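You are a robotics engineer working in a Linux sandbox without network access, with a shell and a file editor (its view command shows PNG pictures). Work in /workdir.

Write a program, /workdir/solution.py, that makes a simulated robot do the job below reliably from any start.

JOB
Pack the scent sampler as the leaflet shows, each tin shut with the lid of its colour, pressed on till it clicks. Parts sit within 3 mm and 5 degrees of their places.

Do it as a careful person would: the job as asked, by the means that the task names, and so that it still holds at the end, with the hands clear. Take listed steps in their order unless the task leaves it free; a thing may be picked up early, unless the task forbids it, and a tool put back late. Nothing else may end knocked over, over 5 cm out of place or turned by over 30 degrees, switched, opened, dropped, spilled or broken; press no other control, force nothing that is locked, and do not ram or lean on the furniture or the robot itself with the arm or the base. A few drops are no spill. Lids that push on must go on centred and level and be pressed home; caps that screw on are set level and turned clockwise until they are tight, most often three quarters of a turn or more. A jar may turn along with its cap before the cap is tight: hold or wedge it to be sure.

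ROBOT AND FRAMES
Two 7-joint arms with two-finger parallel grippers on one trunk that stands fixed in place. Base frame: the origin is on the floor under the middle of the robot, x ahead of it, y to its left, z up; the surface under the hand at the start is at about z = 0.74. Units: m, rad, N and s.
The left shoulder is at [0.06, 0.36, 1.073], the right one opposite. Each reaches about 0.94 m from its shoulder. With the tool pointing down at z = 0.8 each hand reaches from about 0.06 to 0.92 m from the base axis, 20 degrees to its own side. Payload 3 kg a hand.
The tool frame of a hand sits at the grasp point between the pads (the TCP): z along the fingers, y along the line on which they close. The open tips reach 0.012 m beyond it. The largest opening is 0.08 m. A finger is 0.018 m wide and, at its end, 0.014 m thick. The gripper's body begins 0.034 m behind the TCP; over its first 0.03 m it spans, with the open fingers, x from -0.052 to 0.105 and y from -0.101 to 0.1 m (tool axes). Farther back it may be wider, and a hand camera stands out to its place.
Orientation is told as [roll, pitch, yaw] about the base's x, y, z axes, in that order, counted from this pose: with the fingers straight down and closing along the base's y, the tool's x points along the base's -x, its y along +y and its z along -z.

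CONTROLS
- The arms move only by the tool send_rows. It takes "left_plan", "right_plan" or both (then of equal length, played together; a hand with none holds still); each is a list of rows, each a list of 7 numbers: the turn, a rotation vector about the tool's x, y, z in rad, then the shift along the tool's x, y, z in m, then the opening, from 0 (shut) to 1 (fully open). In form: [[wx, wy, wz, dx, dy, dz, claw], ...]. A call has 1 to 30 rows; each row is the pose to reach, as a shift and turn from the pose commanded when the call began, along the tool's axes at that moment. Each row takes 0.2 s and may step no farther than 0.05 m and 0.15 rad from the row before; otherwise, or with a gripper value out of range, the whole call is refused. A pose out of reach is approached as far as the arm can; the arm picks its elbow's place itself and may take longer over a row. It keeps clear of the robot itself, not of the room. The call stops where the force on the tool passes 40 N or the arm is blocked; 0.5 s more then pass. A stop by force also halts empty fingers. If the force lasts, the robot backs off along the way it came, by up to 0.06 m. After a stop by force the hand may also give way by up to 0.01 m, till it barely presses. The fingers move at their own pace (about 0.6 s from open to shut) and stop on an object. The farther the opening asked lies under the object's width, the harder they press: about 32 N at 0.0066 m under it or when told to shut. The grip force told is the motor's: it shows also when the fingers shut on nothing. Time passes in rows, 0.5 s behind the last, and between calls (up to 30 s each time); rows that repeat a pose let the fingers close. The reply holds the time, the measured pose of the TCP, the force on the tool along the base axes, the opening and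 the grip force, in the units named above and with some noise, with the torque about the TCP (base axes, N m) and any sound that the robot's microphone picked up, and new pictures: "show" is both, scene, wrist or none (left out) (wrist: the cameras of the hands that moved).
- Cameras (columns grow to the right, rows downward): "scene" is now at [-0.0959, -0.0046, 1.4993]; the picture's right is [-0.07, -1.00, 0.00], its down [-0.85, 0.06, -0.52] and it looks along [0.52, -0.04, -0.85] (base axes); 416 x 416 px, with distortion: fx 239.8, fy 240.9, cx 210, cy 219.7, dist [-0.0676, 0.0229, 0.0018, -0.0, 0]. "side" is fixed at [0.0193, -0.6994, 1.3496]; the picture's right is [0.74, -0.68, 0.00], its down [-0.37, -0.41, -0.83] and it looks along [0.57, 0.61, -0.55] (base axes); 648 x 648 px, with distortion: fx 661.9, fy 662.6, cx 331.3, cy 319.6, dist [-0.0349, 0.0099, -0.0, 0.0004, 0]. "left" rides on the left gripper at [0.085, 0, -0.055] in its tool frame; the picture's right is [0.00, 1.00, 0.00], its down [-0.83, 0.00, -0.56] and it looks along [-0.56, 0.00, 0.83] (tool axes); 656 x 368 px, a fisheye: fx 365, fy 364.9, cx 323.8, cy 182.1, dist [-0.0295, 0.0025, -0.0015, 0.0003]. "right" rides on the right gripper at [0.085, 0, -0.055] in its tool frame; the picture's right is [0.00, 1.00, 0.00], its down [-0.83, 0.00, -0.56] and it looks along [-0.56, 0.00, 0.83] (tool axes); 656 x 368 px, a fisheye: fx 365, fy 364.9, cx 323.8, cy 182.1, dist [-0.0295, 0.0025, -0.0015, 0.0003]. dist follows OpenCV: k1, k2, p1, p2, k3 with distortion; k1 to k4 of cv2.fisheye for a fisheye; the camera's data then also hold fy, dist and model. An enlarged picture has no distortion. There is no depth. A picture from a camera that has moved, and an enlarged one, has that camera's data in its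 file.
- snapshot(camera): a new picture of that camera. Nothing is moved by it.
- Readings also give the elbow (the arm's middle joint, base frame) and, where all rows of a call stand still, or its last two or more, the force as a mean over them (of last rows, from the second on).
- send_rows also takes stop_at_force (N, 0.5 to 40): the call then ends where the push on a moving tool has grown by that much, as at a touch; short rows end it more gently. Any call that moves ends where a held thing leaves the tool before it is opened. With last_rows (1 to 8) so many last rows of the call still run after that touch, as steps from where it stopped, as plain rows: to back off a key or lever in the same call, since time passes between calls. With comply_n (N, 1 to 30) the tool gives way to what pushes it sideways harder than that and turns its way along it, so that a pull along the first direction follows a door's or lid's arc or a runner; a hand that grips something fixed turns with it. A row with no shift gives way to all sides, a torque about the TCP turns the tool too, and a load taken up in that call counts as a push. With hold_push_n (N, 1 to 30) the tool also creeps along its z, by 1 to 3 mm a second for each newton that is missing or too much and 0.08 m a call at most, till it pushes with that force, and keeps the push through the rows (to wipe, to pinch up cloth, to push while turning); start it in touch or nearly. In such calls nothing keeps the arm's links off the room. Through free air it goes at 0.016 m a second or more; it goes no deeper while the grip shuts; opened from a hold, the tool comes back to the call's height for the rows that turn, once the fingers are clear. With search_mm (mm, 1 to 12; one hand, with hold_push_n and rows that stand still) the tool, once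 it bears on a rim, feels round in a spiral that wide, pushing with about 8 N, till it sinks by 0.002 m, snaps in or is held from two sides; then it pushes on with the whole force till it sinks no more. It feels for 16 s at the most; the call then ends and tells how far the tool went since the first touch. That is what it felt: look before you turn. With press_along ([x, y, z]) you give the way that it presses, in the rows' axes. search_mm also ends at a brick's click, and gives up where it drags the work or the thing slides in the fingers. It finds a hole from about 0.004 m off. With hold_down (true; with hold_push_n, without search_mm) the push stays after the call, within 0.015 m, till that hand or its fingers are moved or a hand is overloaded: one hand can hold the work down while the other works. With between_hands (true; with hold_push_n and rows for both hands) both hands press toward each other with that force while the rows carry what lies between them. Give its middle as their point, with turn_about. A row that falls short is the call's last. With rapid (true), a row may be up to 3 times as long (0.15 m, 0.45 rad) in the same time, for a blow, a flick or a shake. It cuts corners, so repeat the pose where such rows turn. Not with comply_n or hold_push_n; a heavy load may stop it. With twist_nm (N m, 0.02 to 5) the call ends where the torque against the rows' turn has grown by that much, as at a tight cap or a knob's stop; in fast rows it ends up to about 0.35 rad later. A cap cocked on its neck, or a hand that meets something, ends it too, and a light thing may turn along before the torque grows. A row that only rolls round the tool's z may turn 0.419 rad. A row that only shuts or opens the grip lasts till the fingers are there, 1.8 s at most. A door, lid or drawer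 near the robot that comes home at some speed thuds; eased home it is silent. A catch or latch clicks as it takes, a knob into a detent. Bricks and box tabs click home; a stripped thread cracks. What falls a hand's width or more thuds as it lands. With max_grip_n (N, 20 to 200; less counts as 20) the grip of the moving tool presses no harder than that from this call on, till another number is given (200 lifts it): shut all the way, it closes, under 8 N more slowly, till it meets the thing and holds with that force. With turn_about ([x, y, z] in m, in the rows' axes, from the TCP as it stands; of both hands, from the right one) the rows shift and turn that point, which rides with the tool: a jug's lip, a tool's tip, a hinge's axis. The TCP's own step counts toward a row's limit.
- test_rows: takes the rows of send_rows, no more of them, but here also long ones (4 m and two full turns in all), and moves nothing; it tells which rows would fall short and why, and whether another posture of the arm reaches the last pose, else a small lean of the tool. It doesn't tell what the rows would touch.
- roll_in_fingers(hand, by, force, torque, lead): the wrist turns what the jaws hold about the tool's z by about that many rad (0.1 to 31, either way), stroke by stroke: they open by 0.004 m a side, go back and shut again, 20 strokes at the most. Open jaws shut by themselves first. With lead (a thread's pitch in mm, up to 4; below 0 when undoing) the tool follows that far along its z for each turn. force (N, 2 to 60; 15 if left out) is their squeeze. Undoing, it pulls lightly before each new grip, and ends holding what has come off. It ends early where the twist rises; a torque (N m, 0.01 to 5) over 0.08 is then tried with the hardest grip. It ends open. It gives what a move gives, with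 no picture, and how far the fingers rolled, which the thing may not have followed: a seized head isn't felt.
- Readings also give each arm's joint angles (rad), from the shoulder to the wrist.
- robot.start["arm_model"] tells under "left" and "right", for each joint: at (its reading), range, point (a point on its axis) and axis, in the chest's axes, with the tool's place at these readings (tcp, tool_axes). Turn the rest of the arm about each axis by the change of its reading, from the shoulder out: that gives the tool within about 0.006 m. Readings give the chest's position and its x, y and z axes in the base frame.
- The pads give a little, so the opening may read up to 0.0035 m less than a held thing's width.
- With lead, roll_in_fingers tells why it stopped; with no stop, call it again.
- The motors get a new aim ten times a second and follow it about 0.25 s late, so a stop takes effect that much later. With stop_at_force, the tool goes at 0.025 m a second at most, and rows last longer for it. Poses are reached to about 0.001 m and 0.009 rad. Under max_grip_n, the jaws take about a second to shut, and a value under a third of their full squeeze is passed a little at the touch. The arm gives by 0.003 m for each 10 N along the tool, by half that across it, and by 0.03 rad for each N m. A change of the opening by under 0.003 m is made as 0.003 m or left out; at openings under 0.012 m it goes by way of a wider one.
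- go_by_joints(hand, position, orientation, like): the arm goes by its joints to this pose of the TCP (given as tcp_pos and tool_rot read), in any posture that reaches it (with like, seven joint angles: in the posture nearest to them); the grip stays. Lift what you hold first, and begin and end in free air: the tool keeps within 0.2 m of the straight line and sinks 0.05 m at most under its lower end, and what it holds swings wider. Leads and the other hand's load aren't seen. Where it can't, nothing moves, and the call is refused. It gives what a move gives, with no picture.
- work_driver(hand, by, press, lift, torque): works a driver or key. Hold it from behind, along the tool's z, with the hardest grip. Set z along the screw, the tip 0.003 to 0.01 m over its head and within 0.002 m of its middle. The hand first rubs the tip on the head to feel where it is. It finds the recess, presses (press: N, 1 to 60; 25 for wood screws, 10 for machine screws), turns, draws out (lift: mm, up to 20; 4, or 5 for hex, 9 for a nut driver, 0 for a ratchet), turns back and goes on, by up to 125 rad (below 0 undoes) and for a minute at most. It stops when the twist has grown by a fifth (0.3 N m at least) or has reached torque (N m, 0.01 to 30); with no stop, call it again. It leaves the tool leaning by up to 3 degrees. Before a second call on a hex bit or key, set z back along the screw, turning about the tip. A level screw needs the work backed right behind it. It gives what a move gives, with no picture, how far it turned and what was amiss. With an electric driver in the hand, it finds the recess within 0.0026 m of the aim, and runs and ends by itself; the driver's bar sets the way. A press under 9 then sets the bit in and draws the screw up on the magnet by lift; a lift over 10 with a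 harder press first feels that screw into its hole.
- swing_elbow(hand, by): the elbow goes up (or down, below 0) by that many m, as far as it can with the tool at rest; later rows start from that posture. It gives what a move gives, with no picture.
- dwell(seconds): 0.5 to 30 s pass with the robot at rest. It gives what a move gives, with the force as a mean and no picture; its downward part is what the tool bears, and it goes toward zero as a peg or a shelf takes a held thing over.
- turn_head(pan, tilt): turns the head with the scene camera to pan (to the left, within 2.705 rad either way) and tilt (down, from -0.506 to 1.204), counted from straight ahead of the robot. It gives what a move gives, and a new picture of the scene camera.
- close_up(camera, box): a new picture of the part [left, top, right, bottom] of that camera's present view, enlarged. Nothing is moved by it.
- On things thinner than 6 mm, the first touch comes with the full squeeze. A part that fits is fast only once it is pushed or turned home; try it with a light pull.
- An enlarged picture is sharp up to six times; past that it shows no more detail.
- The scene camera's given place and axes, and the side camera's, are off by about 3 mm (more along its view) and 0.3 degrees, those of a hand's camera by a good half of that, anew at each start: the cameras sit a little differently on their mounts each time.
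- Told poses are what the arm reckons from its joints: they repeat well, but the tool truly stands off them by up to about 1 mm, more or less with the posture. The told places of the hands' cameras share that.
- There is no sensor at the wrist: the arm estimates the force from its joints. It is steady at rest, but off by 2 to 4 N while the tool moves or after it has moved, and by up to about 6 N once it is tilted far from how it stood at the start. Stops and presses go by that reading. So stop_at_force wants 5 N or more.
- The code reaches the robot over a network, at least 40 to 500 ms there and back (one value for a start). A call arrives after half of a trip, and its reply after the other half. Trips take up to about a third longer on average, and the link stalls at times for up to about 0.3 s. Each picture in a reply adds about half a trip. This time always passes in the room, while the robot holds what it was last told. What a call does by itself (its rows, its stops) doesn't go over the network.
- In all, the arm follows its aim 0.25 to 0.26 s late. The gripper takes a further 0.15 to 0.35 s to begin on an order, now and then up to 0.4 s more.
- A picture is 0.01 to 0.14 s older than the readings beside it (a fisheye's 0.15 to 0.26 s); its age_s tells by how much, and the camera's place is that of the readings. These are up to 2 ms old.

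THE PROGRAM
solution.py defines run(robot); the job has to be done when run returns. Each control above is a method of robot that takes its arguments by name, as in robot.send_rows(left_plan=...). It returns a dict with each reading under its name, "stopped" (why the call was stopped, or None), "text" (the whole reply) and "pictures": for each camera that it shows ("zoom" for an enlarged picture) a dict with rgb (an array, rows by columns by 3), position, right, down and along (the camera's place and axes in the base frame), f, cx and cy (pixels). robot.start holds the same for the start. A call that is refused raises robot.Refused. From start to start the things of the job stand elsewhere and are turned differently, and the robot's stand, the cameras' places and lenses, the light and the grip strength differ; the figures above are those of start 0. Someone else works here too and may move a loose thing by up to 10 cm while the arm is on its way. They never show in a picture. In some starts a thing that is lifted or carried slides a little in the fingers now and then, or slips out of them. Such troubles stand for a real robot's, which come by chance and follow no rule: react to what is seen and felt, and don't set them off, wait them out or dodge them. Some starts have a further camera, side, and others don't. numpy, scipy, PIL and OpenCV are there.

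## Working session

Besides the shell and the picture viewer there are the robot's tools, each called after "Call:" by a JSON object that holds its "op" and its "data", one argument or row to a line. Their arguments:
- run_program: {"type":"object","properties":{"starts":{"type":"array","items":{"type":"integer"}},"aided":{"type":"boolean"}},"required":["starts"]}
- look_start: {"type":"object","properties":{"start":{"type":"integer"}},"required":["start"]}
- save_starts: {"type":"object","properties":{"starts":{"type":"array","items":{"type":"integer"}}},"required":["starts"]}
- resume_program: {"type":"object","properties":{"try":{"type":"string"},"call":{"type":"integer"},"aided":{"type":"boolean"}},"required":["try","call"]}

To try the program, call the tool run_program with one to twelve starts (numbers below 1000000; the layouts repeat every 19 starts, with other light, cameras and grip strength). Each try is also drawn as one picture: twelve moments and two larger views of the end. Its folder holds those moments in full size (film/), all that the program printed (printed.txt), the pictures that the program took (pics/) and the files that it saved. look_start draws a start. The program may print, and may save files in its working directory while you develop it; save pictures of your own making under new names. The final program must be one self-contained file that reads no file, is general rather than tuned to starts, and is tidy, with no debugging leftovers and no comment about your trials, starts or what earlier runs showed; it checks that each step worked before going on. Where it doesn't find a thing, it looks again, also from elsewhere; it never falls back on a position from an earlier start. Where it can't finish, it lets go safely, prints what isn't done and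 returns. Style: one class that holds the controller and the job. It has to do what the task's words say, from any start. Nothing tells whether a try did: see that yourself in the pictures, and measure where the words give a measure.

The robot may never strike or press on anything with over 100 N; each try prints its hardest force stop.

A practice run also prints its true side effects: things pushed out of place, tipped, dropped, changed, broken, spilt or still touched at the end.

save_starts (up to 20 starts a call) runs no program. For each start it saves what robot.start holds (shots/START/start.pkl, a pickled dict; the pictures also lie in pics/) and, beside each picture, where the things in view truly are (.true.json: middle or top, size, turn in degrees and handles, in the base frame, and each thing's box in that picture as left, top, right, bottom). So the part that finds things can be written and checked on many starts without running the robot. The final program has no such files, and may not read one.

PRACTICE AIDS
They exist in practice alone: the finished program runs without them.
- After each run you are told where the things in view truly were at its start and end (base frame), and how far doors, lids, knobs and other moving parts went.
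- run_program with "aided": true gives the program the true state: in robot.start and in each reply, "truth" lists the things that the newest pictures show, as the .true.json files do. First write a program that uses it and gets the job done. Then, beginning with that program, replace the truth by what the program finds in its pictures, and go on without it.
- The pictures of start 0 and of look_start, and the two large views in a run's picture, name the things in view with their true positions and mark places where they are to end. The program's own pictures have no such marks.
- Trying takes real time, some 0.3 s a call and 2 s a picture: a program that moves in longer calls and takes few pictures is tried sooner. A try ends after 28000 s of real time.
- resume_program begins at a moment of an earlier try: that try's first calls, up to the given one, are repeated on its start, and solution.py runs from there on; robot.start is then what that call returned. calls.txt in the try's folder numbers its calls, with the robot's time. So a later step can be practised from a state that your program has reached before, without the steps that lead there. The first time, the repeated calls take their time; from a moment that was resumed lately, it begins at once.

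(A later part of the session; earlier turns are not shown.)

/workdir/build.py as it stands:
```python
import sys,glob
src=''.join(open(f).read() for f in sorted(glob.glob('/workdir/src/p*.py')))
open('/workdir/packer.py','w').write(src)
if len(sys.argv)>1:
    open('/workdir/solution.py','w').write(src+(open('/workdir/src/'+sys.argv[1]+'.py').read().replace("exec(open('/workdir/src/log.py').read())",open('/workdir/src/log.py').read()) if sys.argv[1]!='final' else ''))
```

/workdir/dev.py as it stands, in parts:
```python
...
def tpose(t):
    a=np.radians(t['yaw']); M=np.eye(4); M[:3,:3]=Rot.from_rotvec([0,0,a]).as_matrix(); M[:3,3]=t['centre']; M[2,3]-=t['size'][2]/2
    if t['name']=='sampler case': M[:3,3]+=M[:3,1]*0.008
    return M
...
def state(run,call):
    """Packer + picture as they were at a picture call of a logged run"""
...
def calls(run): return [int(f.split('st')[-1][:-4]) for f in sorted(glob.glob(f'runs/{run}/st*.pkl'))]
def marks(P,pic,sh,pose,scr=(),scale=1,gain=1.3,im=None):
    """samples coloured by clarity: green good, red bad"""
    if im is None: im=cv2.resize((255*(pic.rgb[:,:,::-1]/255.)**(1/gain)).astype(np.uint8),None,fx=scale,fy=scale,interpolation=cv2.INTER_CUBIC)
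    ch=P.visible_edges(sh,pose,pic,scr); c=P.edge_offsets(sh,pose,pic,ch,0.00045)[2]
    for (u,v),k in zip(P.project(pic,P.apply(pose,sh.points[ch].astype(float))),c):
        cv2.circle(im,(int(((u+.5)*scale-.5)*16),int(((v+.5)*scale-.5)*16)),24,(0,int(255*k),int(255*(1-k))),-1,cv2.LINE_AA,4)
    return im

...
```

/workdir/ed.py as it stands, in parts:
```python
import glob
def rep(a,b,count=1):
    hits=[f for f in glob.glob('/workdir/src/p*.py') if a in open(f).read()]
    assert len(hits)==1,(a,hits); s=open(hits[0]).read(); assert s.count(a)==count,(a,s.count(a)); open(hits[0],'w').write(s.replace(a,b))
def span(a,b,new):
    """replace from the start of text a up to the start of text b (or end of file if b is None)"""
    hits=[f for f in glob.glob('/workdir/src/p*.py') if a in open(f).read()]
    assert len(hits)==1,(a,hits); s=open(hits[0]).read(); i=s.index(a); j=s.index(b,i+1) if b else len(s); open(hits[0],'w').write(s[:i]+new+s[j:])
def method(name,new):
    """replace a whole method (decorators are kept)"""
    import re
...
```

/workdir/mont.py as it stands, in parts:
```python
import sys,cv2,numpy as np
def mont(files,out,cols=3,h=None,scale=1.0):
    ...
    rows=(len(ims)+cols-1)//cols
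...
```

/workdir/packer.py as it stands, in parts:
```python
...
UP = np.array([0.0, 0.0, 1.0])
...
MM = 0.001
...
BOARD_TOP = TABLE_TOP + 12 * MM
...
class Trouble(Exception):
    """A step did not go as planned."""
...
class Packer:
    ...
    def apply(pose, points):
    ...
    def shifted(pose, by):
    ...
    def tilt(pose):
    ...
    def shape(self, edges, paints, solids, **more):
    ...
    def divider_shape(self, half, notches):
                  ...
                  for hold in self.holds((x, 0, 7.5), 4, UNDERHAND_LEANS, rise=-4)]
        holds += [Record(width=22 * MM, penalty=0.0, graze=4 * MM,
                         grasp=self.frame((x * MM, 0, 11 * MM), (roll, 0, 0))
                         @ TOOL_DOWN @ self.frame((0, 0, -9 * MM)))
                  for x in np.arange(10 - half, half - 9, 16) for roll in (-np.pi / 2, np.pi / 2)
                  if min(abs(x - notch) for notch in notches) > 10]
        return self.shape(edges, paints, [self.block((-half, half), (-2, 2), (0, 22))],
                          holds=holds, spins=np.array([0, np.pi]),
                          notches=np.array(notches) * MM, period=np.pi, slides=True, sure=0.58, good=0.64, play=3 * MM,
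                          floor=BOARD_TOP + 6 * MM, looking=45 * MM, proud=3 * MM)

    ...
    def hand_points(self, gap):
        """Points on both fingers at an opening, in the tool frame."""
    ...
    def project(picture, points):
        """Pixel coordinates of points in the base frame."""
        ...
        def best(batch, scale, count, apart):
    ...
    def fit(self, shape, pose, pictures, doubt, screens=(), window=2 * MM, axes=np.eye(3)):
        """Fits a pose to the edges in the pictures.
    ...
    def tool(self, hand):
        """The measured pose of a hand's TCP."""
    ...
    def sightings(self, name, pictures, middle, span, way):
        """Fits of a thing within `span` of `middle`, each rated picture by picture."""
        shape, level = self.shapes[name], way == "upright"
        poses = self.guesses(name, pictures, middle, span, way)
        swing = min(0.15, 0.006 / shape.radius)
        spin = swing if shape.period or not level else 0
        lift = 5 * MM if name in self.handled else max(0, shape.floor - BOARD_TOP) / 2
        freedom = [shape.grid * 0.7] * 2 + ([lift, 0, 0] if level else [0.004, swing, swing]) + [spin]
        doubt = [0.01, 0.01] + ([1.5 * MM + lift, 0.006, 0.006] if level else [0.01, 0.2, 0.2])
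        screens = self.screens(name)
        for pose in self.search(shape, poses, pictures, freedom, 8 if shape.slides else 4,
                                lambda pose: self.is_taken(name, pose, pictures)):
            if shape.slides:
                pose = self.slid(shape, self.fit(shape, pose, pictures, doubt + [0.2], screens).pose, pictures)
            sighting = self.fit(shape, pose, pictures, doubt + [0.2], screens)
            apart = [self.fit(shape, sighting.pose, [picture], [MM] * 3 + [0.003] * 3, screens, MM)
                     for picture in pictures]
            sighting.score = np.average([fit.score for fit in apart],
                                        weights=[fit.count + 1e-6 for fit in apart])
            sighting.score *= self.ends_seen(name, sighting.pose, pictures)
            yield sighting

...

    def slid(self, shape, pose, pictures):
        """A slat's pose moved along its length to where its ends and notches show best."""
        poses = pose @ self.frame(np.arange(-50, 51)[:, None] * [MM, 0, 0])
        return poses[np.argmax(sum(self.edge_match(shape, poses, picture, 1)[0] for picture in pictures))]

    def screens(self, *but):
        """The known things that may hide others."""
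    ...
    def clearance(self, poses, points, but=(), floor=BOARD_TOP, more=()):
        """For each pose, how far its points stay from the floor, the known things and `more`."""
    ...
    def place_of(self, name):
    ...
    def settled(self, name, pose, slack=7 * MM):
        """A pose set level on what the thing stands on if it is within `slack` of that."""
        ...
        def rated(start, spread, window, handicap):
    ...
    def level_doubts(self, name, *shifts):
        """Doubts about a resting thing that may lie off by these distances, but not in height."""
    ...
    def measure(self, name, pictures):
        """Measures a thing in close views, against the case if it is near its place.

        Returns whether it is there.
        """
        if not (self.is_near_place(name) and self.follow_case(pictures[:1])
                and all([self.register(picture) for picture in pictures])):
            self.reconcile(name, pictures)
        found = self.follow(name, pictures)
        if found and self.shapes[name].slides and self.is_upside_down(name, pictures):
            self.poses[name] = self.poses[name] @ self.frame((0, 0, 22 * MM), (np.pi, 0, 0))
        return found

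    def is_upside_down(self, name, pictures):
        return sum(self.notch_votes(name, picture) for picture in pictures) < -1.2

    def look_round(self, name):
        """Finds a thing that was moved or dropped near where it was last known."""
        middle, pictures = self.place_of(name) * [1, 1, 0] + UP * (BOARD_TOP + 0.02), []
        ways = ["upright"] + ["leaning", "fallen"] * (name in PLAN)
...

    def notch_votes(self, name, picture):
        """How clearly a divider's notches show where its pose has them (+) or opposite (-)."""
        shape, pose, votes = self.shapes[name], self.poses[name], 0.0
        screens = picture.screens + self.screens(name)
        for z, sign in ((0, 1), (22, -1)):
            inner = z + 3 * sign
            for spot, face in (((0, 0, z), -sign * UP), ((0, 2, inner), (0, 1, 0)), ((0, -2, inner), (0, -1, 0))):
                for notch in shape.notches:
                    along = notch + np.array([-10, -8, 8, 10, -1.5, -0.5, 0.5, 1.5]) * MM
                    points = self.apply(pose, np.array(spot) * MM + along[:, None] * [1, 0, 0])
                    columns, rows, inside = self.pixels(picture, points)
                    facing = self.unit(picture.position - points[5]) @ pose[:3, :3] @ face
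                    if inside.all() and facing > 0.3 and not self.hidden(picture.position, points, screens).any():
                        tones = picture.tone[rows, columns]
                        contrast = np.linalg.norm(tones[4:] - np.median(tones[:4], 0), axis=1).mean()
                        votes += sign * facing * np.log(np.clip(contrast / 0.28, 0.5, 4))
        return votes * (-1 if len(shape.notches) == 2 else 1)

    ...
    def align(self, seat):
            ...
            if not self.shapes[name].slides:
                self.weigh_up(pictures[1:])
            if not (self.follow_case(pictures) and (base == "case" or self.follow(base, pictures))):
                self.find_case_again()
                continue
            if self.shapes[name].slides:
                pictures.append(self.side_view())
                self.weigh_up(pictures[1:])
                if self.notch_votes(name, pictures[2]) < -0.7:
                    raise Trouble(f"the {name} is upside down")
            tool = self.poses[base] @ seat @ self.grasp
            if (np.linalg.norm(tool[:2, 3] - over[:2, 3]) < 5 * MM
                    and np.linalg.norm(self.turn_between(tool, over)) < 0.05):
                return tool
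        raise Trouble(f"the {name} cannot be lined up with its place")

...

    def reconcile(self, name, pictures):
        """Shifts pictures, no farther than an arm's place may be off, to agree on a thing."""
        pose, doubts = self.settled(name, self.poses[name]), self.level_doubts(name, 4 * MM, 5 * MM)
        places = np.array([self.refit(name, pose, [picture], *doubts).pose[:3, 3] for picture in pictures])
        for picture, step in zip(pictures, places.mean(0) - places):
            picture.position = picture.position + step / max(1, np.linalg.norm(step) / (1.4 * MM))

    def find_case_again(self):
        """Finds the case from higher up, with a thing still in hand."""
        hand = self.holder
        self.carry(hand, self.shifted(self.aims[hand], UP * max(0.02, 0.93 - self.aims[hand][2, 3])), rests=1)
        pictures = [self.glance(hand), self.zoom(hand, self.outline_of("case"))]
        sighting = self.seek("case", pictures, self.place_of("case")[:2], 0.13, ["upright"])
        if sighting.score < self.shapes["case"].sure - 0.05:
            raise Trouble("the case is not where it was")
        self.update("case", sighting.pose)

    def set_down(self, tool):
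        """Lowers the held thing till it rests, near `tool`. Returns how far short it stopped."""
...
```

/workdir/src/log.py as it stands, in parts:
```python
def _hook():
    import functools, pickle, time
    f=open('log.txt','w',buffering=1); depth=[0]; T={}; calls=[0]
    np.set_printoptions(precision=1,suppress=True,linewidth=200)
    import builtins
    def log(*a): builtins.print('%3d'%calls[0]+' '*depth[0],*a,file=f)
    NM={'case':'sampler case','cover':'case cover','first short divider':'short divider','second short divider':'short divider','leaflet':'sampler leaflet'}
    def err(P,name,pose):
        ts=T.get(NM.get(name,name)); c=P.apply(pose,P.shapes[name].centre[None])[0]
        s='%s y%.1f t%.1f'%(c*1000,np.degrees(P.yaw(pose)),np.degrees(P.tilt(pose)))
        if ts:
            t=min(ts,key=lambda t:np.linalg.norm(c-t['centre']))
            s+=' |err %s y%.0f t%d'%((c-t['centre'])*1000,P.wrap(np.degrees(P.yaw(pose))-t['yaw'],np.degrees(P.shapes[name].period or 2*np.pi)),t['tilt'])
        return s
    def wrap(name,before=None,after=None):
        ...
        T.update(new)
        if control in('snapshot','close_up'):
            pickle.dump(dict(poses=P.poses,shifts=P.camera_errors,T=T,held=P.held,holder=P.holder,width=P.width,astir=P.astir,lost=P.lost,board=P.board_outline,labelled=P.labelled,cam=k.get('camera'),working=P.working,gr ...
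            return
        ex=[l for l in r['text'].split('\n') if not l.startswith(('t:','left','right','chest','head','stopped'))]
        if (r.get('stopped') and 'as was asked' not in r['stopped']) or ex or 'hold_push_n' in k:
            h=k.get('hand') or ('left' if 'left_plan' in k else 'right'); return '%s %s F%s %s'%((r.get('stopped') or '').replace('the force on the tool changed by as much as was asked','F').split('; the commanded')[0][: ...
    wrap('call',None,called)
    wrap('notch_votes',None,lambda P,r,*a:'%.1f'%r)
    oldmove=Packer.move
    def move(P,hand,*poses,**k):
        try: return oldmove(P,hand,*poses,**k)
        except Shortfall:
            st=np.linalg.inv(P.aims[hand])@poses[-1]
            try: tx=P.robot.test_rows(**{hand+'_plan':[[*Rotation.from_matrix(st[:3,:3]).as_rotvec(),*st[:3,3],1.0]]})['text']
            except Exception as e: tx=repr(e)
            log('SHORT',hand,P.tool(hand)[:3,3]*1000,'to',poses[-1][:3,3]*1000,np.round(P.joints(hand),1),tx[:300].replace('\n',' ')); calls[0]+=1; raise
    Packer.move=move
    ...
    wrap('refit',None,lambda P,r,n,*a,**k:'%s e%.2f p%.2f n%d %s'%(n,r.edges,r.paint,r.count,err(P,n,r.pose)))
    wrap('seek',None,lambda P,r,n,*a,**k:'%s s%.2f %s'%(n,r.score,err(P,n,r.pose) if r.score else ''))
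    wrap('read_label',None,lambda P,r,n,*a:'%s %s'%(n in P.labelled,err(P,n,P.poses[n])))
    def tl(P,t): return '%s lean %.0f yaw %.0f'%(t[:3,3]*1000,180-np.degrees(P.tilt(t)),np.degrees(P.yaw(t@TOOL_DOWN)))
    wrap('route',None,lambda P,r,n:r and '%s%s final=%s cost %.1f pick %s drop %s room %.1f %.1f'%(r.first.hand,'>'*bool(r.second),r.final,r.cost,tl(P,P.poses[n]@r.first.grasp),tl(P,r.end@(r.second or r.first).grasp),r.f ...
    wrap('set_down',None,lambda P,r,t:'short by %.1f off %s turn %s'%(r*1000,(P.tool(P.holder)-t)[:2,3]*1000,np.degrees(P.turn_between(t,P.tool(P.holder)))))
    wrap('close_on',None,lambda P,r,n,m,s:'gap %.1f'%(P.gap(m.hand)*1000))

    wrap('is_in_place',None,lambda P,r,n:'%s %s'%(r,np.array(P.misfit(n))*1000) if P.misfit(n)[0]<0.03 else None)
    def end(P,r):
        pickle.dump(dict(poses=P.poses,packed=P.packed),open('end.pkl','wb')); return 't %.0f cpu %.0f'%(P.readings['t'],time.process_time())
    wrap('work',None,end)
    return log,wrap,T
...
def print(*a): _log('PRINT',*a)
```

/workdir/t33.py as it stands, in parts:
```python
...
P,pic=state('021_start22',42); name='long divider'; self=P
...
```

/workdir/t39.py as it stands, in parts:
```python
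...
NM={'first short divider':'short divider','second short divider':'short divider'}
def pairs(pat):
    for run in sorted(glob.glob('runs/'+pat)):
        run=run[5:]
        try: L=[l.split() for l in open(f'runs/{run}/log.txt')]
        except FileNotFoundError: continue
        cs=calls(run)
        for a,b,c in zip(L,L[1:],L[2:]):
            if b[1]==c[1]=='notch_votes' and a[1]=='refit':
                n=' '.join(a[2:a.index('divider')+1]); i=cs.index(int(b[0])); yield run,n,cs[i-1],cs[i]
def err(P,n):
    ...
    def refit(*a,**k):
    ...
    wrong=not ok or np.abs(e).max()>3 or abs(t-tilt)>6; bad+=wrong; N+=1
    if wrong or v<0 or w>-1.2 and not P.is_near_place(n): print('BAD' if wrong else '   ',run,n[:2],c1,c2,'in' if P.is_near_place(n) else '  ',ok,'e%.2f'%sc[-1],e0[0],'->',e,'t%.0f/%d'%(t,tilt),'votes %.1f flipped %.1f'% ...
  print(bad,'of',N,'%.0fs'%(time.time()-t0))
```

```bash
cd /workdir && cat > e26.py <<'EOF'
from ed import *
rep('''                if shape.slides:
                    starts.append(self.slid(shape, best.pose, pictures))
''','''                if shape.slides:
                    starts = [self.slid(shape, rated(start, spread, 3 * MM, 0.0).pose, pictures, 3 * spread[0])
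                              for start in starts + [self.shifted(pose, -axes[:, 2] * spread[2])]]
''')
rep('''pose = self.slid(shape, self.fit(shape, pose, pictures, doubt + [0.2], screens).pose, pictures)''',
    '''pose = self.fit(shape, pose, pictures, doubt + [0.2], screens).pose
                pose = self.slid(shape, pose, pictures, 0.05)''')
rep('def slid(self, shape, pose, pictures):','def slid(self, shape, pose, pictures, reach):')
rep('np.arange(-50, 51)[:, None] * [MM, 0, 0])','np.arange(-reach, reach, 0.7 * MM)[:, None] * [1, 0, 0])')
rep('sure=0.58, good=0.64,','sure=0.58, good=0.87,')
EOF
python e26.py && python build.py; sed -i 's/if wrong or v<0 or w>-1.2 and not P.is_near_place(n):/if wrong or v<0:/' t39.py
export OMP_NUM_THREADS=1 OPENBLAS_NUM_THREADS=1; python t39.py 0 '022*' '023*' '024*' > v/o0.txt & python t39.py 1 '022*' '023*' '024*' > v/o1.txt; wait; cat v/o0.txt; cat v/o1.txt
```

```text
BAD 023_start19 lo 36 39    True e0.83 [-0.9  0.2 -4. ] -> [-0.3 -0.9 -3.9] t3/3 votes 4.4 flipped -4.4
BAD 023_start21 se 131 134    True e0.72 [-3.9 -2.7 -2.9] -> [ 3.7 -0.8  0. ] t0/0 votes 1.5 flipped -1.5
BAD 023_start21 se 157 160    True e0.83 [ 1.2 -0.4  6. ] -> [ 1.5 -0.5  6. ] t0/0 votes 2.0 flipped -2.0
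BAD 023_start22 se 218 221    True e0.79 [-2.4  5.2 -6. ] -> [-1.  -1.5 -6. ] t0/0 votes 1.4 flipped -1.4
BAD 023_start25 se 153 156 in False e0.54 [-33.7   3.7  31. ] -> [-33.7   3.7  31. ] t20/0 votes 0.6 flipped -0.6
    023_start25 se 192 195    True e0.77 [25.  1.  0.] -> [-1.1  2.3  0. ] t0/0 votes -1.0 flipped 1.0
BAD 024_start47 lo 14 17    True e0.80 [-3.  -0.5 -6. ] -> [-2.9 -2.7 -6. ] t0/0 votes -1.1 flipped 1.1
BAD 024_start47 fi 157 160    True e0.87 [-3.6  0.  -6. ] -> [ 2.8 -2.4 -6. ] t0/0 votes 1.4 flipped -1.4
BAD 024_start50 lo 14 17    True e0.77 [-0.   0.6 -6. ] -> [ 2.  -0.5 -6. ] t0/0 votes 1.9 flipped -1.9
BAD 024_start50 se 112 115    True e0.71 [44.1  2.1  0. ] -> [3.1 0.4 1.3] t10/0 votes 1.4 flipped -1.4
BAD 024_start57 fi 71 74 in True e0.75 [-0.3  0.4  0. ] -> [ 3.9 -3.9  2.8] t16/0 votes 1.2 flipped -1.2
BAD 024_start57 se 188 193    True e0.82 [ 1. -1. -6.] -> [4.1 1.5 6.2] t1/0 votes 1.1 flipped -1.1
11 of 111 369s
BAD 022_start43 se 109 112 in True e0.82 [-7.   2.5 -0.6] -> [-4.1 -3.2 -2.4] t16/0 votes 0.6 flipped -0.6
BAD 022_start44 se 132 135 in False e0.58 [ 8.5 -0.9  0.4] -> [ 8.5 -0.9  0.4] t0/0 votes 1.1 flipped -1.1
BAD 023_start19 lo 36 39    True e0.83 [ 7.1 -0.2 -4. ] -> [-0.7 -0.6 -3.1] t3/3 votes 4.5 flipped -4.5
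BAD 023_start19 fi 177 180 in False e0.61 [-8.   2.2  0.3] -> [-8.   2.2  0.3] t0/0 votes -0.4 flipped 0.4
BAD 023_start19 se 184 187    True e0.89 [ 1.3 -0.6 -6. ] -> [ 0.3  0.2 -6. ] t0/0 votes 1.1 flipped -1.1
BAD 023_start21 fi 124 127 in True e0.73 [-7.9  0.2  0.1] -> [ 2.8 -5.1 -2.8] t18/0 votes 0.0 flipped 0.0
BAD 023_start21 se 157 160    True e0.82 [-3.8  0.5  6. ] -> [ 1.6 -0.4  6. ] t0/0 votes 2.1 flipped -2.1
BAD 023_start21 se 181 184 in True e0.81 [ 8.3 -3.8 -0.4] -> [-5.8 -4.5 -2. ] t16/0 votes 1.2 flipped -1.2
BAD 023_start22 lo 14 17    True e0.76 [ 6.3 -0.2 -6. ] -> [ 4.3 -1.8 -6. ] t0/0 votes -0.2 flipped 0.2
BAD 023_start22 lo 56 59    True e0.75 [-3.8  9.8  1.1] -> [-0.5  3.7 -0.5] t91/90 votes 6.7 flipped -6.7
BAD 023_start22 fi 102 105    False e0.95 [3.8 3.5 0. ] -> [3.8 3.5 0. ] t0/0 votes 1.5 flipped -1.5
BAD 023_start22 fi 211 214 in True e0.89 [ 4.8  0.4 -0.1] -> [ 4.1 -0.3  0. ] t0/0 votes 1.1 flipped -1.1
BAD 023_start22 se 218 221    True e0.84 [-10.4   6.5  -6. ] -> [ 1.3 -2.3 -6. ] t0/0 votes 1.4 flipped -1.4
BAD 023_start25 se 153 156 in False e0.63 [-28.7   4.9  31. ] -> [-28.7   4.9  31. ] t20/0 votes 0.3 flipped -0.3
BAD 023_start25 se 192 195    False e0.55 [17.  -0.5  0. ] -> [17.  -0.5  0. ] t0/0 votes 1.2 flipped -1.2
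    023_start25 se 218 221    True e0.83 [-2.6  4.9  0. ] -> [1.6 2.5 0. ] t0/0 votes -0.8 flipped 0.8
BAD 024_start46 fi 76 79 in True e0.67 [-3.  -1.  -0.3] -> [-3.4  0.1  0. ] t0/0 votes 1.1 flipped -1.1
BAD 024_start46 se 129 132 in True e0.75 [-10.    2.4   2.2] -> [ 1.   3.  -1.1] t16/0 votes 0.0 flipped 0.0
BAD 024_start47 lo 14 17    True e0.82 [ 5.  -2.6 -6. ] -> [ 3.6 -2.3 -6. ] t0/0 votes 3.7 flipped -3.7
BAD 024_start47 fi 157 160    True e0.87 [-11.6   0.8  -6. ] -> [ 2.8 -2.5 -6. ] t0/0 votes 1.4 flipped -1.4
BAD 024_start48 se 269 272 in True e0.59 [ 5.1 -0.8 -0. ] -> [ 5.1 -2.8  0. ] t0/0 votes 0.7 flipped -0.7
BAD 024_start49 lo 14 17    True e0.84 [-7.1  1.8  0. ] -> [-3.3  0.9  0. ] t0/0 votes 0.1 flipped -0.1
BAD 024_start49 se 115 118 in True e0.80 [3.3 1.5 0.3] -> [-7.8 -4.  -3.4] t12/0 votes 0.0 flipped 0.0
BAD 024_start50 lo 14 17    True e0.79 [ 8.   1.4 -6. ] -> [ 1.7 -0.7 -6. ] t0/0 votes 1.4 flipped -1.4
BAD 024_start50 se 93 96    True e0.77 [ 7.  -0.6 -6. ] -> [ 2.1 -0.7 -6. ] t0/0 votes 1.5 flipped -1.5
BAD 024_start50 se 112 115    True e0.78 [36.1  1.5  0. ] -> [ 3.6 -0.6  6. ] t0/0 votes 1.1 flipped -1.1
BAD 024_start57 fi 71 74 in True e0.74 [7.7 0.2 0. ] -> [3.4 0.1 3.4] t1/0 votes 0.9 flipped -0.9
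BAD 024_start57 se 188 193    True e0.86 [ 6. -2. -6.] -> [3.4 1.2 4. ] t0/0 votes 1.1 flipped -1.1
BAD 024_start57 se 238 241 in True e0.69 [ 5.2 -0.3 -0.1] -> [ 5.4 -0.3  0. ] t0/0 votes 1.1 flipped -1.1
28 of 111 472s
```

```bash
cd /workdir && cat > t40.py <<'EOF'
"""t40.py run:name:c1:c2 ... : measure, show marks of the fit and of a fit started at the truth"""
from dev import *
import sys
from t39 import err,NM
np.set_printoptions(precision=1,suppress=True)
ims=[]
for a in sys.argv[1:]:
    run,k,c1,c2=a.split(':'); _,p1=state(run,int(c1)); P,p2=state(run,int(c2)); n=[m for m in P.shapes if m[:2]==k and 'div' in m][0]; sh=P.shapes[n]
    t=min(P.T[NM.get(n,n)],key=lambda t:np.linalg.norm(P.place_of(n)-t['centre'])); tp=tpose(t)
    pics=[p1,p2]; P.measure(n,pics); f=P.fit(sh,P.poses[n],pics,[.001]*3+[.002]*3,P.screens(n)); 
    gs=[P.fit(sh,tp,[p],[.003,.003,.0004,.002,.002,.01],P.screens(n)) for p in pics]; g=P.fit(sh,tp,pics,[.003,.003,.0004,.002,.002,.01],P.screens(n))
    print(a,err(P,n),'fit %.2f n%d truth %.2f n%d'%(f.edges,f.count,g.edges,g.count),[(round(x.edges,2),(x.pose-tp)[:3,3]*1000) for x in gs],'stand',P.poses['stand'][:3,3]*1000,[t['centre'] for t in P.T.get('divider stand',[])])
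    for pose in (f.pose,g.pose):
      for pic in pics:
        im=marks(P,pic,sh,pose,P.screens(n),gain=1.2)
        uv=P.project(pic,P.apply(tp,sh.corners)); lo=np.clip(uv.min(0)-40,0,None).astype(int); hi=(uv.max(0)+40).astype(int)
        im=im[lo[1]:hi[1],lo[0]:hi[0]]; s=min(400/im.shape[1],400/im.shape[0]); ims.append(cv2.resize(im,None,fx=s,fy=s,interpolation=cv2.INTER_AREA))
mont(ims,'v/a.png',4)
EOF
python t40.py 024_start47:fi:157:160 024_start50:lo:14:17 024_start57:fi:71:74 024_start57:se:188:193
```

```text
024_start47:fi:157:160 (array([ 2.8, -2.4, -6. ]), 0) fit 0.87 n181 truth 0.76 n176 [(np.float32(0.94), array([-1.6,  2.2, -0.2])), (np.float32(0.55), array([-1.7, -0.2, -0. ]))] stand [ 552.8 -464.5  752. ] [[0.553, -0.462, 0.758]]
024_start50:lo:14:17 (array([ 2. , -0.5, -6. ]), 0) fit 0.76 n321 truth 0.68 n323 [(np.float32(0.86), array([-1.8,  1.4, -0.6])), (np.float32(0.88), array([1.3, 1.4, 0. ]))] stand [ 502.  -312.1  752. ] [[0.503, -0.312, 0.758]]
024_start57:fi:71:74 (array([ 3.9, -3.9,  2.8]), 0) fit 0.71 n129 truth 0.66 n144 [(np.float32(0.91), array([-1.3,  0.7, -0.1])), (np.float32(0.54), array([ 1.4,  1.8, -0. ]))] stand [ 453.3 -361.4  752. ] [[0.451, -0.362, 0.758]]
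024_start57:se:188:193 (array([4.1, 1.5, 6.2]), 0) fit 0.82 n221 truth 0.62 n187 [(np.float32(0.93), array([ 0.1,  2.3, -0.1])), (np.float32(0.95), array([-1.7,  0.8, -0.1]))] stand [ 453.3 -361.4  752. ] [[0.451, -0.362, 0.758]]
```

View /workdir/v/a.png

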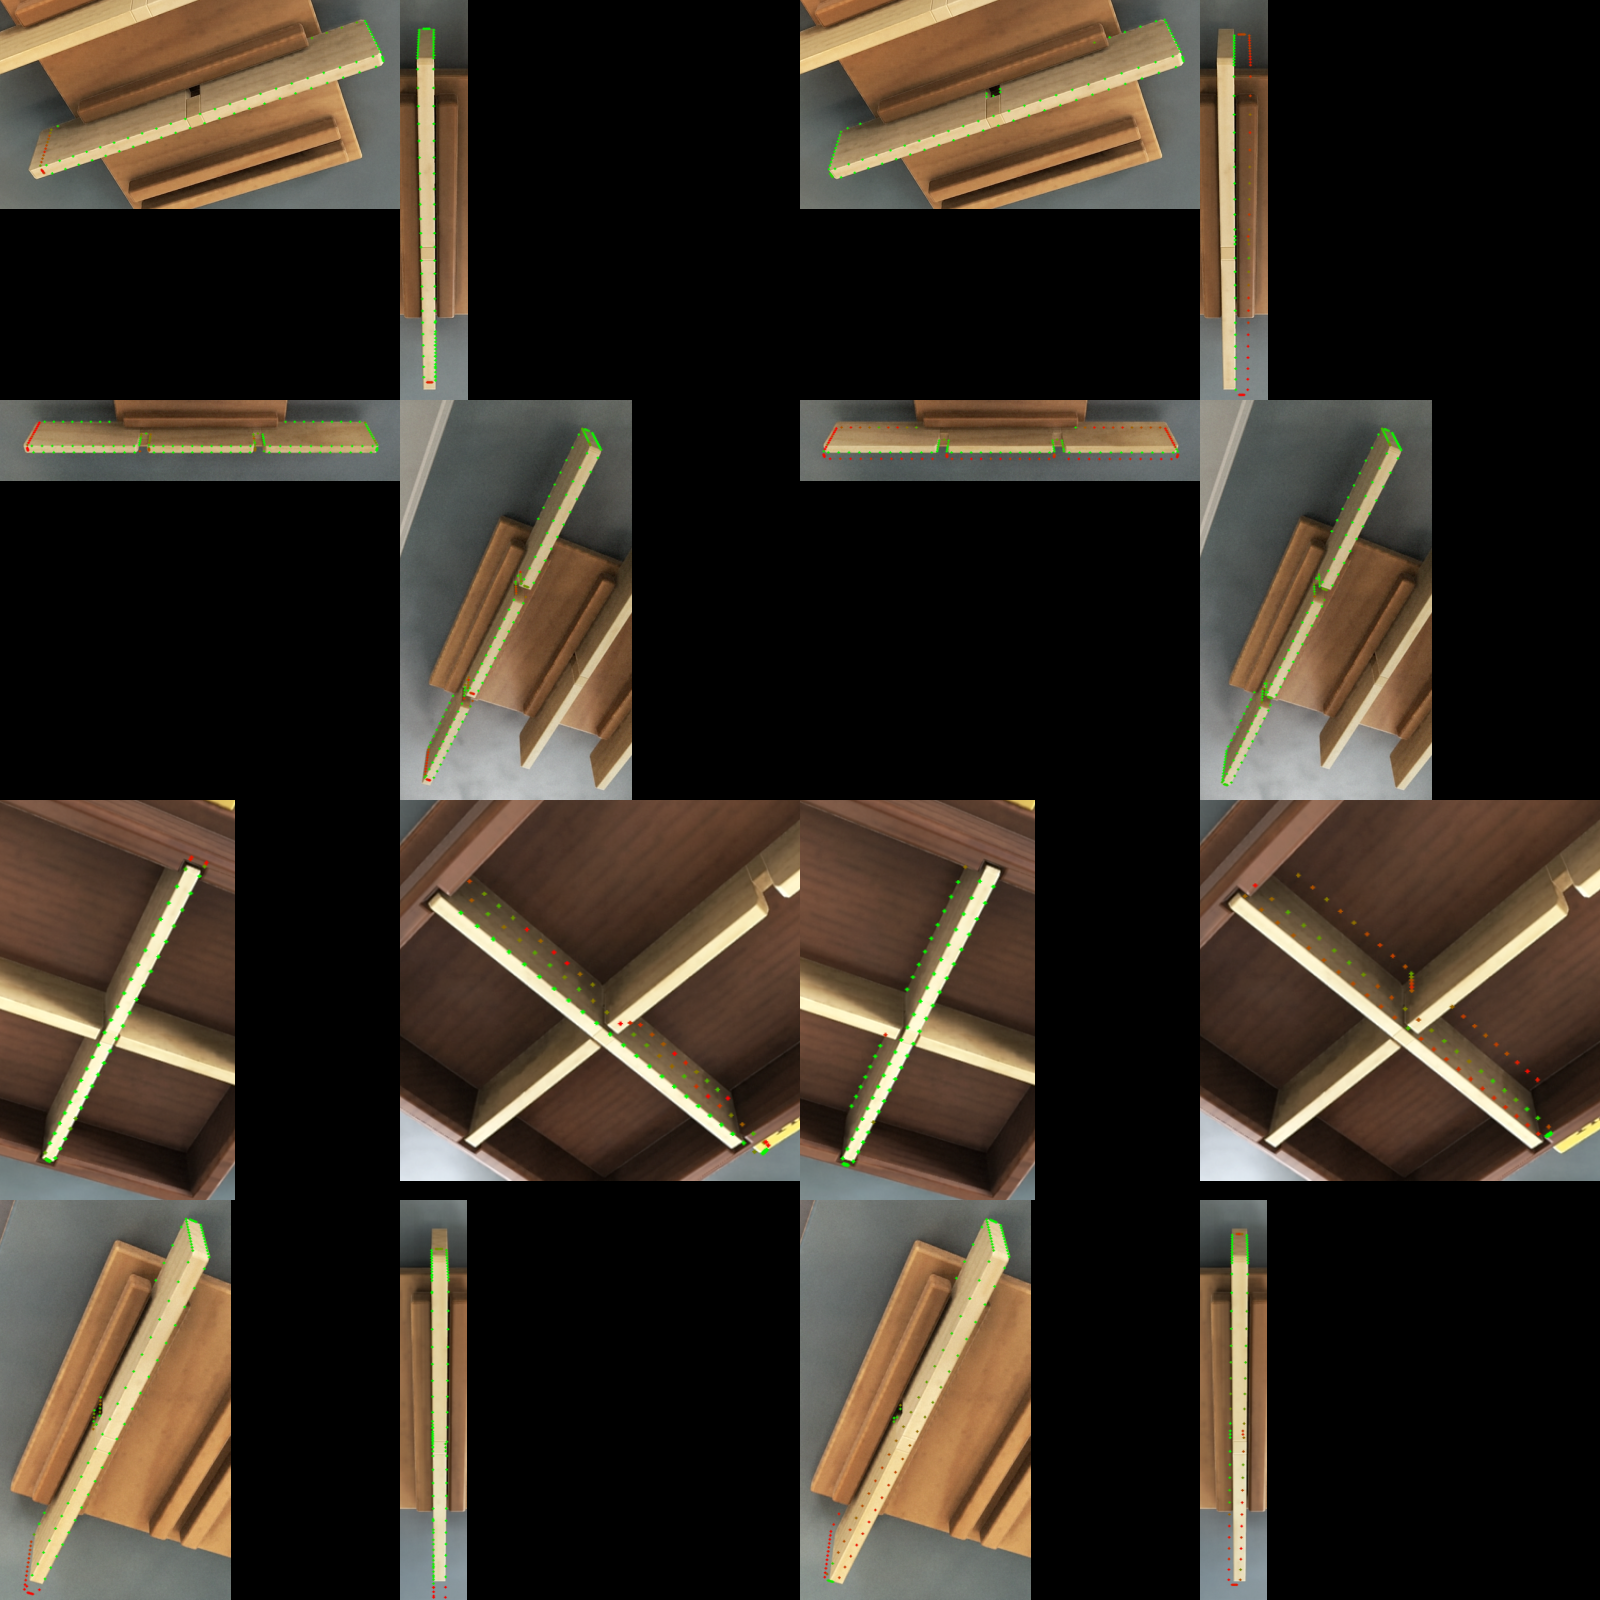

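```bash
cd /workdir && cat > e27.py <<'EOF'
from ed import *
rep('''                    starts = [self.slid(shape, rated(start, spread, 3 * MM, 0.0).pose, pictures, 3 * spread[0])
                              for start in starts + [self.shifted(pose, -axes[:, 2] * spread[2])]]
''','''                    starts += [self.slid(shape, start, pictures, 3 * spread[0]) for start in starts[1:3] + [best.pose]]
''')
rep('sure=0.58, good=0.87,','sure=0.58, good=0.64,')
method('reconcile','''    def reconcile(self, name, pictures):
        """Shifts pictures, no farther than an arm's place may be off, to agree on a thing.

        Each picture by itself tells whether a slat rests on the board or on its stand.
        """
        shape, pose = self.shapes[name], self.settled(name, self.poses[name])
        lowest = self.apply(pose, shape.corners)[:, 2].min()
        floors = {lowest, BOARD_TOP, shape.floor} if shape.slides else {lowest}
        fits = max(([self.refit(name, self.shifted(pose, UP * (floor - lowest)), [picture],
                                *self.level_doubts(name, 4 * MM, 5 * MM), good=0.9 * shape.slides)
                     for picture in pictures] for floor in floors),
                   key=lambda fits: sum(fit.score * fit.count for fit in fits) / sum(fit.count + 1 for fit in fits))
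        steps = [np.mean([other.pose - fit.pose for other in fits], 0)[:3, 3] for fit in fits]
        for picture, step in zip(pictures, steps):
            picture.position = picture.position + step / max(1, np.linalg.norm(step) / (1.8 * MM))
        if shape.slides and min(fit.score for fit in fits) > 0.7:
            self.poses[name] = self.shifted(fits[0].pose, steps[0])
''')
EOF
python e27.py && python build.py
export OMP_NUM_THREADS=1 OPENBLAS_NUM_THREADS=1; python t39.py 0 '022*' '023*' '024*' > v/o0.txt & python t39.py 1 '022*' '023*' '024*' > v/o1.txt; wait; cat v/o0.txt; cat v/o1.txt
```

```text
BAD 023_start19 lo 36 39    True e0.83 [-0.9  0.2 -4. ] -> [-0.4 -0.9 -3.9] t3/3 votes 4.3 flipped -4.3
BAD 023_start22 lo 56 59    True e0.68 [1.2 6.3 1.1] -> [ 0.3  4.4 -0.1] t88/90 votes 6.2 flipped -6.2
BAD 023_start25 se 153 156 in False e0.57 [-33.7   3.7  31. ] -> [-33.7   3.7  31. ] t20/0 votes 0.6 flipped -0.6
BAD 023_start25 se 205 208    True e0.85 [-9.7  1.7  0. ] -> [6.7 1.4 0. ] t0/0 votes 0.6 flipped -0.6
    023_start25 se 218 221    True e0.82 [-10.6   1.8   0. ] -> [1.6 2.5 0. ] t0/0 votes -0.9 flipped 0.9
BAD 024_start50 se 112 115    False e0.55 [44.1  2.1  0. ] -> [44.1  2.1  0. ] t0/0 votes 1.1 flipped -1.1
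    024_start57 fi 71 74 in True e0.66 [-0.3  0.4  0. ] -> [ 1.1 -0.8  0. ] t0/0 votes -0.6 flipped 0.6
5 of 111 307s
BAD 022_start39 lo 59 62 in True e0.67 [-8.  -1.7 -1.1] -> [-6.6  1.3  0. ] t180/0 votes 2.3 flipped -2.3
BAD 022_start39 se 121 124 in True e0.82 [ 4.2  0.3 -0. ] -> [3.1 0.7 0. ] t0/0 votes 1.1 flipped -1.1
BAD 022_start43 lo 39 42 in True e0.69 [-3.6  0.9 -0.5] -> [-4.  -0.8 -0. ] t180/0 votes 2.5 flipped -2.5
BAD 022_start44 lo 46 49 in True e0.65 [-9.4 -0.1 -0.1] -> [-8.2 -0.5  0. ] t0/0 votes 1.8 flipped -1.8
BAD 022_start44 fi 86 89 in True e0.74 [-4.9  1.2 -0.1] -> [-3.6  1.9  0. ] t0/0 votes 1.0 flipped -1.0
BAD 022_start44 se 132 135 in False e0.58 [ 8.5 -0.9  0.4] -> [ 8.5 -0.9  0.4] t0/0 votes 1.1 flipped -1.1
BAD 023_start19 lo 62 65 in True e0.70 [ 3.9  0.6 -0.8] -> [4.1 1.7 0. ] t0/0 votes -0.2 flipped 0.2
BAD 023_start19 fi 177 180 in False e0.65 [-8.   2.2  0.3] -> [-8.   2.2  0.3] t0/0 votes -0.4 flipped 0.4
BAD 023_start19 se 206 209    True e0.69 [-7.1  5.1 10.3] -> [-1.6  0.6 -6. ] t0/0 votes 1.1 flipped -1.1
BAD 023_start19 se 253 256 in True e0.76 [ 6.5  0.2 -0.4] -> [6.2 0.4 0. ] t0/0 votes 1.1 flipped -1.1
BAD 023_start21 lo 65 68 in True e0.70 [-5.4  2.6  0.2] -> [-4.2 -0.  -0. ] t180/0 votes 2.3 flipped -2.3
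BAD 023_start21 fi 124 127 in True e0.79 [-7.9  0.2  0.1] -> [ 0.5 -6.4 -3.6] t27/0 votes 0.0 flipped 0.0
BAD 023_start21 se 181 184 in True e0.63 [ 8.3 -3.8 -0.4] -> [ 9.  -2.1 -2. ] t0/0 votes 0.0 flipped 0.0
BAD 023_start22 lo 56 59    True e0.73 [-3.8  9.8  1.1] -> [ 0.5  2.5 -0.9] t99/90 votes 7.5 flipped -7.5
BAD 023_start22 lo 95 98 in True e0.73 [ 5.6  0.9 -0.5] -> [ 5.4 -0.6 -0. ] t180/0 votes 2.7 flipped -2.7
BAD 023_start22 fi 211 214 in True e0.89 [ 4.8  0.4 -0.1] -> [ 4.1 -0.3  0. ] t0/0 votes 1.1 flipped -1.1
BAD 023_start25 se 153 156 in False e0.66 [-28.7   4.9  31. ] -> [-28.7   4.9  31. ] t20/0 votes 0.3 flipped -0.3
    023_start25 se 192 195    True e0.75 [17.  -0.5  0. ] -> [0.5 2.3 0. ] t0/0 votes -0.5 flipped 0.5
BAD 023_start25 se 218 221    True e0.78 [-2.6  4.9  0. ] -> [1.1 2.2 6. ] t0/0 votes -0.8 flipped 0.8
BAD 024_start46 fi 76 79 in True e0.67 [-3.  -1.  -0.3] -> [-3.4  0.1  0. ] t0/0 votes 1.1 flipped -1.1
BAD 024_start46 se 83 86    True e0.84 [ 6.1 -0.9 -6. ] -> [-0.4  2.  -6. ] t0/0 votes 1.1 flipped -1.1
BAD 024_start46 se 129 132 in False e0.62 [-10.    2.4   2.2] -> [-10.    2.4   2.2] t0/0 votes -2.2 flipped 2.2
BAD 024_start47 lo 14 17    True e0.89 [ 5.  -2.6 -6. ] -> [ 3.2 -0.7  0. ] t0/0 votes 1.9 flipped -1.9
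BAD 024_start47 lo 151 154 in True e0.78 [ 5.8  2.1 -0.7] -> [ 3.6 -0.4 -0. ] t180/0 votes 2.3 flipped -2.3
BAD 024_start47 fi 210 213 in True e0.76 [-3.8 -1.6  0.3] -> [-4.2 -0.7  0. ] t0/0 votes 0.4 flipped -0.4
BAD 024_start48 lo 127 130 in True e0.65 [ 7.1 -0.7 -0.8] -> [ 6.5 -0.3  0. ] t0/0 votes 1.1 flipped -1.1
BAD 024_start48 fi 134 137    True e0.74 [-7.4 -1.6 -6. ] -> [ 2.5 -0.1 -6. ] t0/0 votes 1.1 flipped -1.1
BAD 024_start48 fi 178 181 in True e0.73 [-7.5 -0.8 -0.1] -> [-4.9 -1.2  0. ] t0/0 votes 0.5 flipped -0.5
BAD 024_start48 se 269 272 in True e0.69 [ 5.1 -0.8 -0. ] -> [ 4.8 -2.9  6.9] t0/0 votes -0.7 flipped 0.7
BAD 024_start49 fi 47 50    True e0.84 [4.2 4.8 0. ] -> [-1.1 -0.3 -6. ] t0/0 votes 1.5 flipped -1.5
BAD 024_start49 fi 72 75 in True e0.80 [5.3 2.1 0. ] -> [ 3.9 -0.   0. ] t0/0 votes 1.1 flipped -1.1
BAD 024_start49 se 115 118 in True e0.70 [3.3 1.5 0.3] -> [-6.3 -2.3  1.6] t14/0 votes 1.1 flipped -1.1
BAD 024_start50 fi 86 89 in True e0.63 [ 9.  -0.3  0.3] -> [7.2 0.4 0. ] t0/0 votes 1.1 flipped -1.1
BAD 024_start50 se 112 115    True e0.73 [36.1  1.5  0. ] -> [ 7.8 -0.2  6. ] t0/0 votes 1.2 flipped -1.2
BAD 024_start57 lo 37 40 in True e0.72 [ 6.6  1.1 -0. ] -> [ 6.  -0.1 -0. ] t180/0 votes 1.5 flipped -1.5
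BAD 024_start57 fi 71 74 in False e0.64 [7.7 0.2 0. ] -> [7.7 0.2 0. ] t0/0 votes -0.1 flipped 0.1
BAD 024_start57 fi 181 184 in True e0.74 [-5.7  0.6 -1.4] -> [-4.1 -0.8  0. ] t0/0 votes 1.1 flipped -1.1
BAD 024_start57 se 188 193    True e0.88 [ 6. -2. -6.] -> [4.1 1.3 4.3] t0/0 votes 1.1 flipped -1.1
BAD 024_start57 se 238 241 in True e0.69 [ 5.2 -0.3 -0.1] -> [ 5.4 -0.3  0. ] t0/0 votes 1.1 flipped -1.1
38 of 111 346s
```

```bash
cd /workdir && cat > e28.py <<'EOF'
from ed import *
method('is_upside_down','''    def is_upside_down(self, name, pictures):
        """Whether a divider's notches show on the other edge than its pose has them."""
        votes = [np.mean([self.notch_votes(name, picture, offset * MM) for picture in pictures])
                 for offset in range(-6, 7, 2)]
        return max(votes) + min(votes) < -0.9
''')
rep('def notch_votes(self, name, picture):','def notch_votes(self, name, picture, offset):')
rep('for notch in shape.notches:','for notch in shape.notches + offset:')
rep('if self.notch_votes(name, pictures[2]) < -0.7:','if self.is_upside_down(name, pictures[2:]):')
rep('''            if (np.linalg.norm(tool[:2, 3] - over[:2, 3]) < 5 * MM''','''            if self.clearance(tool[None], self.hand_points(self.width), [name])[0] < -1.5 * MM:
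                raise Trouble(f"the fingers hold the {name} where they would be in the way")
            if (np.linalg.norm(tool[:2, 3] - over[:2, 3]) < 5 * MM''')
s=open('src/log.py').read().replace("    wrap('notch_votes',None,lambda P,r,*a:'%.1f'%r)\n","    wrap('is_upside_down',None,lambda P,r,n,ps:'%s %s'%(r,np.array([np.mean([P.notch_votes(n,p,o*MM) for p in ps]) for o in range(-6,7,2)])))\n    wrap('measure',None,lambda P,r,n,ps:'%s %s'%(n,r))\n")
open('src/log.py','w').write(s)
EOF
python e28.py && python build.py && cat > t41.py <<'EOF'
"""t41.py PART runs: in-case measure benchmark"""
from dev import *
import sys,time
NM={'case':'sampler case','cover':'case cover','first short divider':'short divider','second short divider':'short divider'}
def pairs(pat):
    for run in sorted(glob.glob('runs/'+pat)):
        run=run[5:]; L=[l.split() for l in open(f'runs/{run}/log.txt')]; cs=calls(run); n=None; seen=set()
        for a in L:
            if a[1]=='install': n=' '.join(a[2:])
            if a[1]=='is_in_place' and int(a[0]) in cs and int(a[0]) not in seen:
                seen.add(int(a[0])); i=cs.index(int(a[0])); yield run,n,cs[i-1],cs[i]
def tr(P,n):
    c=P.place_of(n); return min(P.T[NM.get(n,n)],key=lambda t:np.linalg.norm(c-t['centre']))
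np.set_printoptions(precision=1,suppress=True); E={}; t0=time.time()
for run,n,c1,c2 in [p for pat in sys.argv[2:] for p in pairs(pat)][int(sys.argv[1])::2]:
    _,p1=state(run,c1); P,p2=state(run,c2); ps=[p1,p2]; a=[p.position.copy() for p in ps]
    ok=P.measure(n,ps)
    e=((P.place_of(n)-P.poses['case'][:3,3])-(tr(P,n)['centre']-tpose(tr(P,'case'))[:3,3]))*1000
    E.setdefault(n.split()[-1],[]).append(e)
    if not ok or np.linalg.norm(e[:2])>1.6 or P.tilt(P.poses[n])>0.03: print(run,n,c1,c2,ok,e,'t%.0f/%d'%(np.degrees(P.tilt(P.poses[n])),tr(P,n)['tilt']),[(p.position-q)*1000 for p,q in zip(ps,a)],flush=True)
for k,v in E.items(): v=np.array(v); print(k,len(v),'mean',v.mean(0),'rms',np.sqrt((v**2).mean(0)))
print(time.time()-t0)
EOF
export OMP_NUM_THREADS=1 OPENBLAS_NUM_THREADS=1; python t41.py 0 '022*' '024*' > v/o0.txt & python t41.py 1 '022*' '024*' > v/o1.txt; wait; cat v/o0.txt; cat v/o1.txt
```

```text
024_start46 snuffer bell 451 454 True [-0.5 -1.7  2.9] t112/113 [array([ 1.3, -0.2, -0. ]), array([-0.6,  1. , -0.4])]
divider 16 mean [-0.1  0.   0. ] rms [0.6 0.5 0. ]
tin 19 mean [-0.1  0.1 -0. ] rms [0.4 0.5 0. ]
lid 36 mean [0.1 0.1 0.2] rms [0.4 0.6 0.7]
bell 11 mean [-0.2 -0.1  0.3] rms [0.4 0.8 0.9]
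cover 4 mean [-0.2  0.5  0.5] rms [0.2 0.6 0.5]
pot 2 mean [ 0.7 -0.4  0. ] rms [0.7 0.4 0. ]
209.44515109062195
024_start46 cover 558 561 True [-0.5  5.7  0.5] t0/0 [array([ 0.1, -0.2, -0.3]), array([ 0.5,  5.7, -0.9])]
024_start49 orange tin 170 173 True [ 1.3 -1.2 -0. ] t0/0 [array([ 0.1, -0. , -0.5]), array([ 0.7,  1.1, -0. ])]
divider 12 mean [-0.2 -0.1  0. ] rms [0.5 0.4 0. ]
tin 18 mean [ 0.1  0.2 -0. ] rms [0.5 0.5 0. ]
lid 37 mean [ 0.   0.1 -1.3] rms [0.4 0.6 1.5]
pot 7 mean [0.1 0.1 0. ] rms [0.3 0.4 0. ]
cover 5 mean [0.  1.4 0.5] rms [0.5 2.6 0.5]
bell 8 mean [-0.  -0.2  0. ] rms [0.4 0.4 0. ]
211.19836163520813
```

```bash
cd /workdir && cat > t42.py <<'EOF'
from dev import *
import sys
np.set_printoptions(precision=1,suppress=True); ims=[]
for run,c in (('024_start46',561),('024_start57',74)):
    P,p=state(run,c); sh=P.shapes['case']; k=P.poses['case']; res={}
    for dx in range(-6,7,3):
        for dy in range(-6,7,3):
            f=P.fit(sh,P.shifted(k,[dx*1e-3,dy*1e-3,0]),[p],[.004,.004,.001,.002,.002,.004],P.screens('case'))
            res[tuple(np.round((f.pose-k)[:2,3]*1000).tolist())]=f
    top=sorted(res.items(),key=lambda kv:-kv[1].edges)[:6]
    print(run,[(a,round(float(f.edges),2),f.count) for a,f in top])
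    for a,f in top[:2]: ims.append(marks(P,p,sh,f.pose,P.screens('case')))
mont(ims,'v/a.png',2)
EOF
python t42.py
```

```text
024_start46 [((-0.0, 1.0), 0.68, 151), ((-0.0, 2.0), 0.6, 154), ((-1.0, 1.0), 0.6, 150), ((-0.0, -2.0), 0.6, 150), ((-1.0, 2.0), 0.59, 150), ((-0.0, 5.0), 0.59, 153)]
024_start57 [((-4.0, 1.0), 0.73, 133), ((-4.0, -4.0), 0.66, 134), ((-3.0, 5.0), 0.66, 138), ((2.0, -2.0), 0.6, 131), ((-4.0, 5.0), 0.6, 138), ((2.0, -1.0), 0.58, 134)]
```

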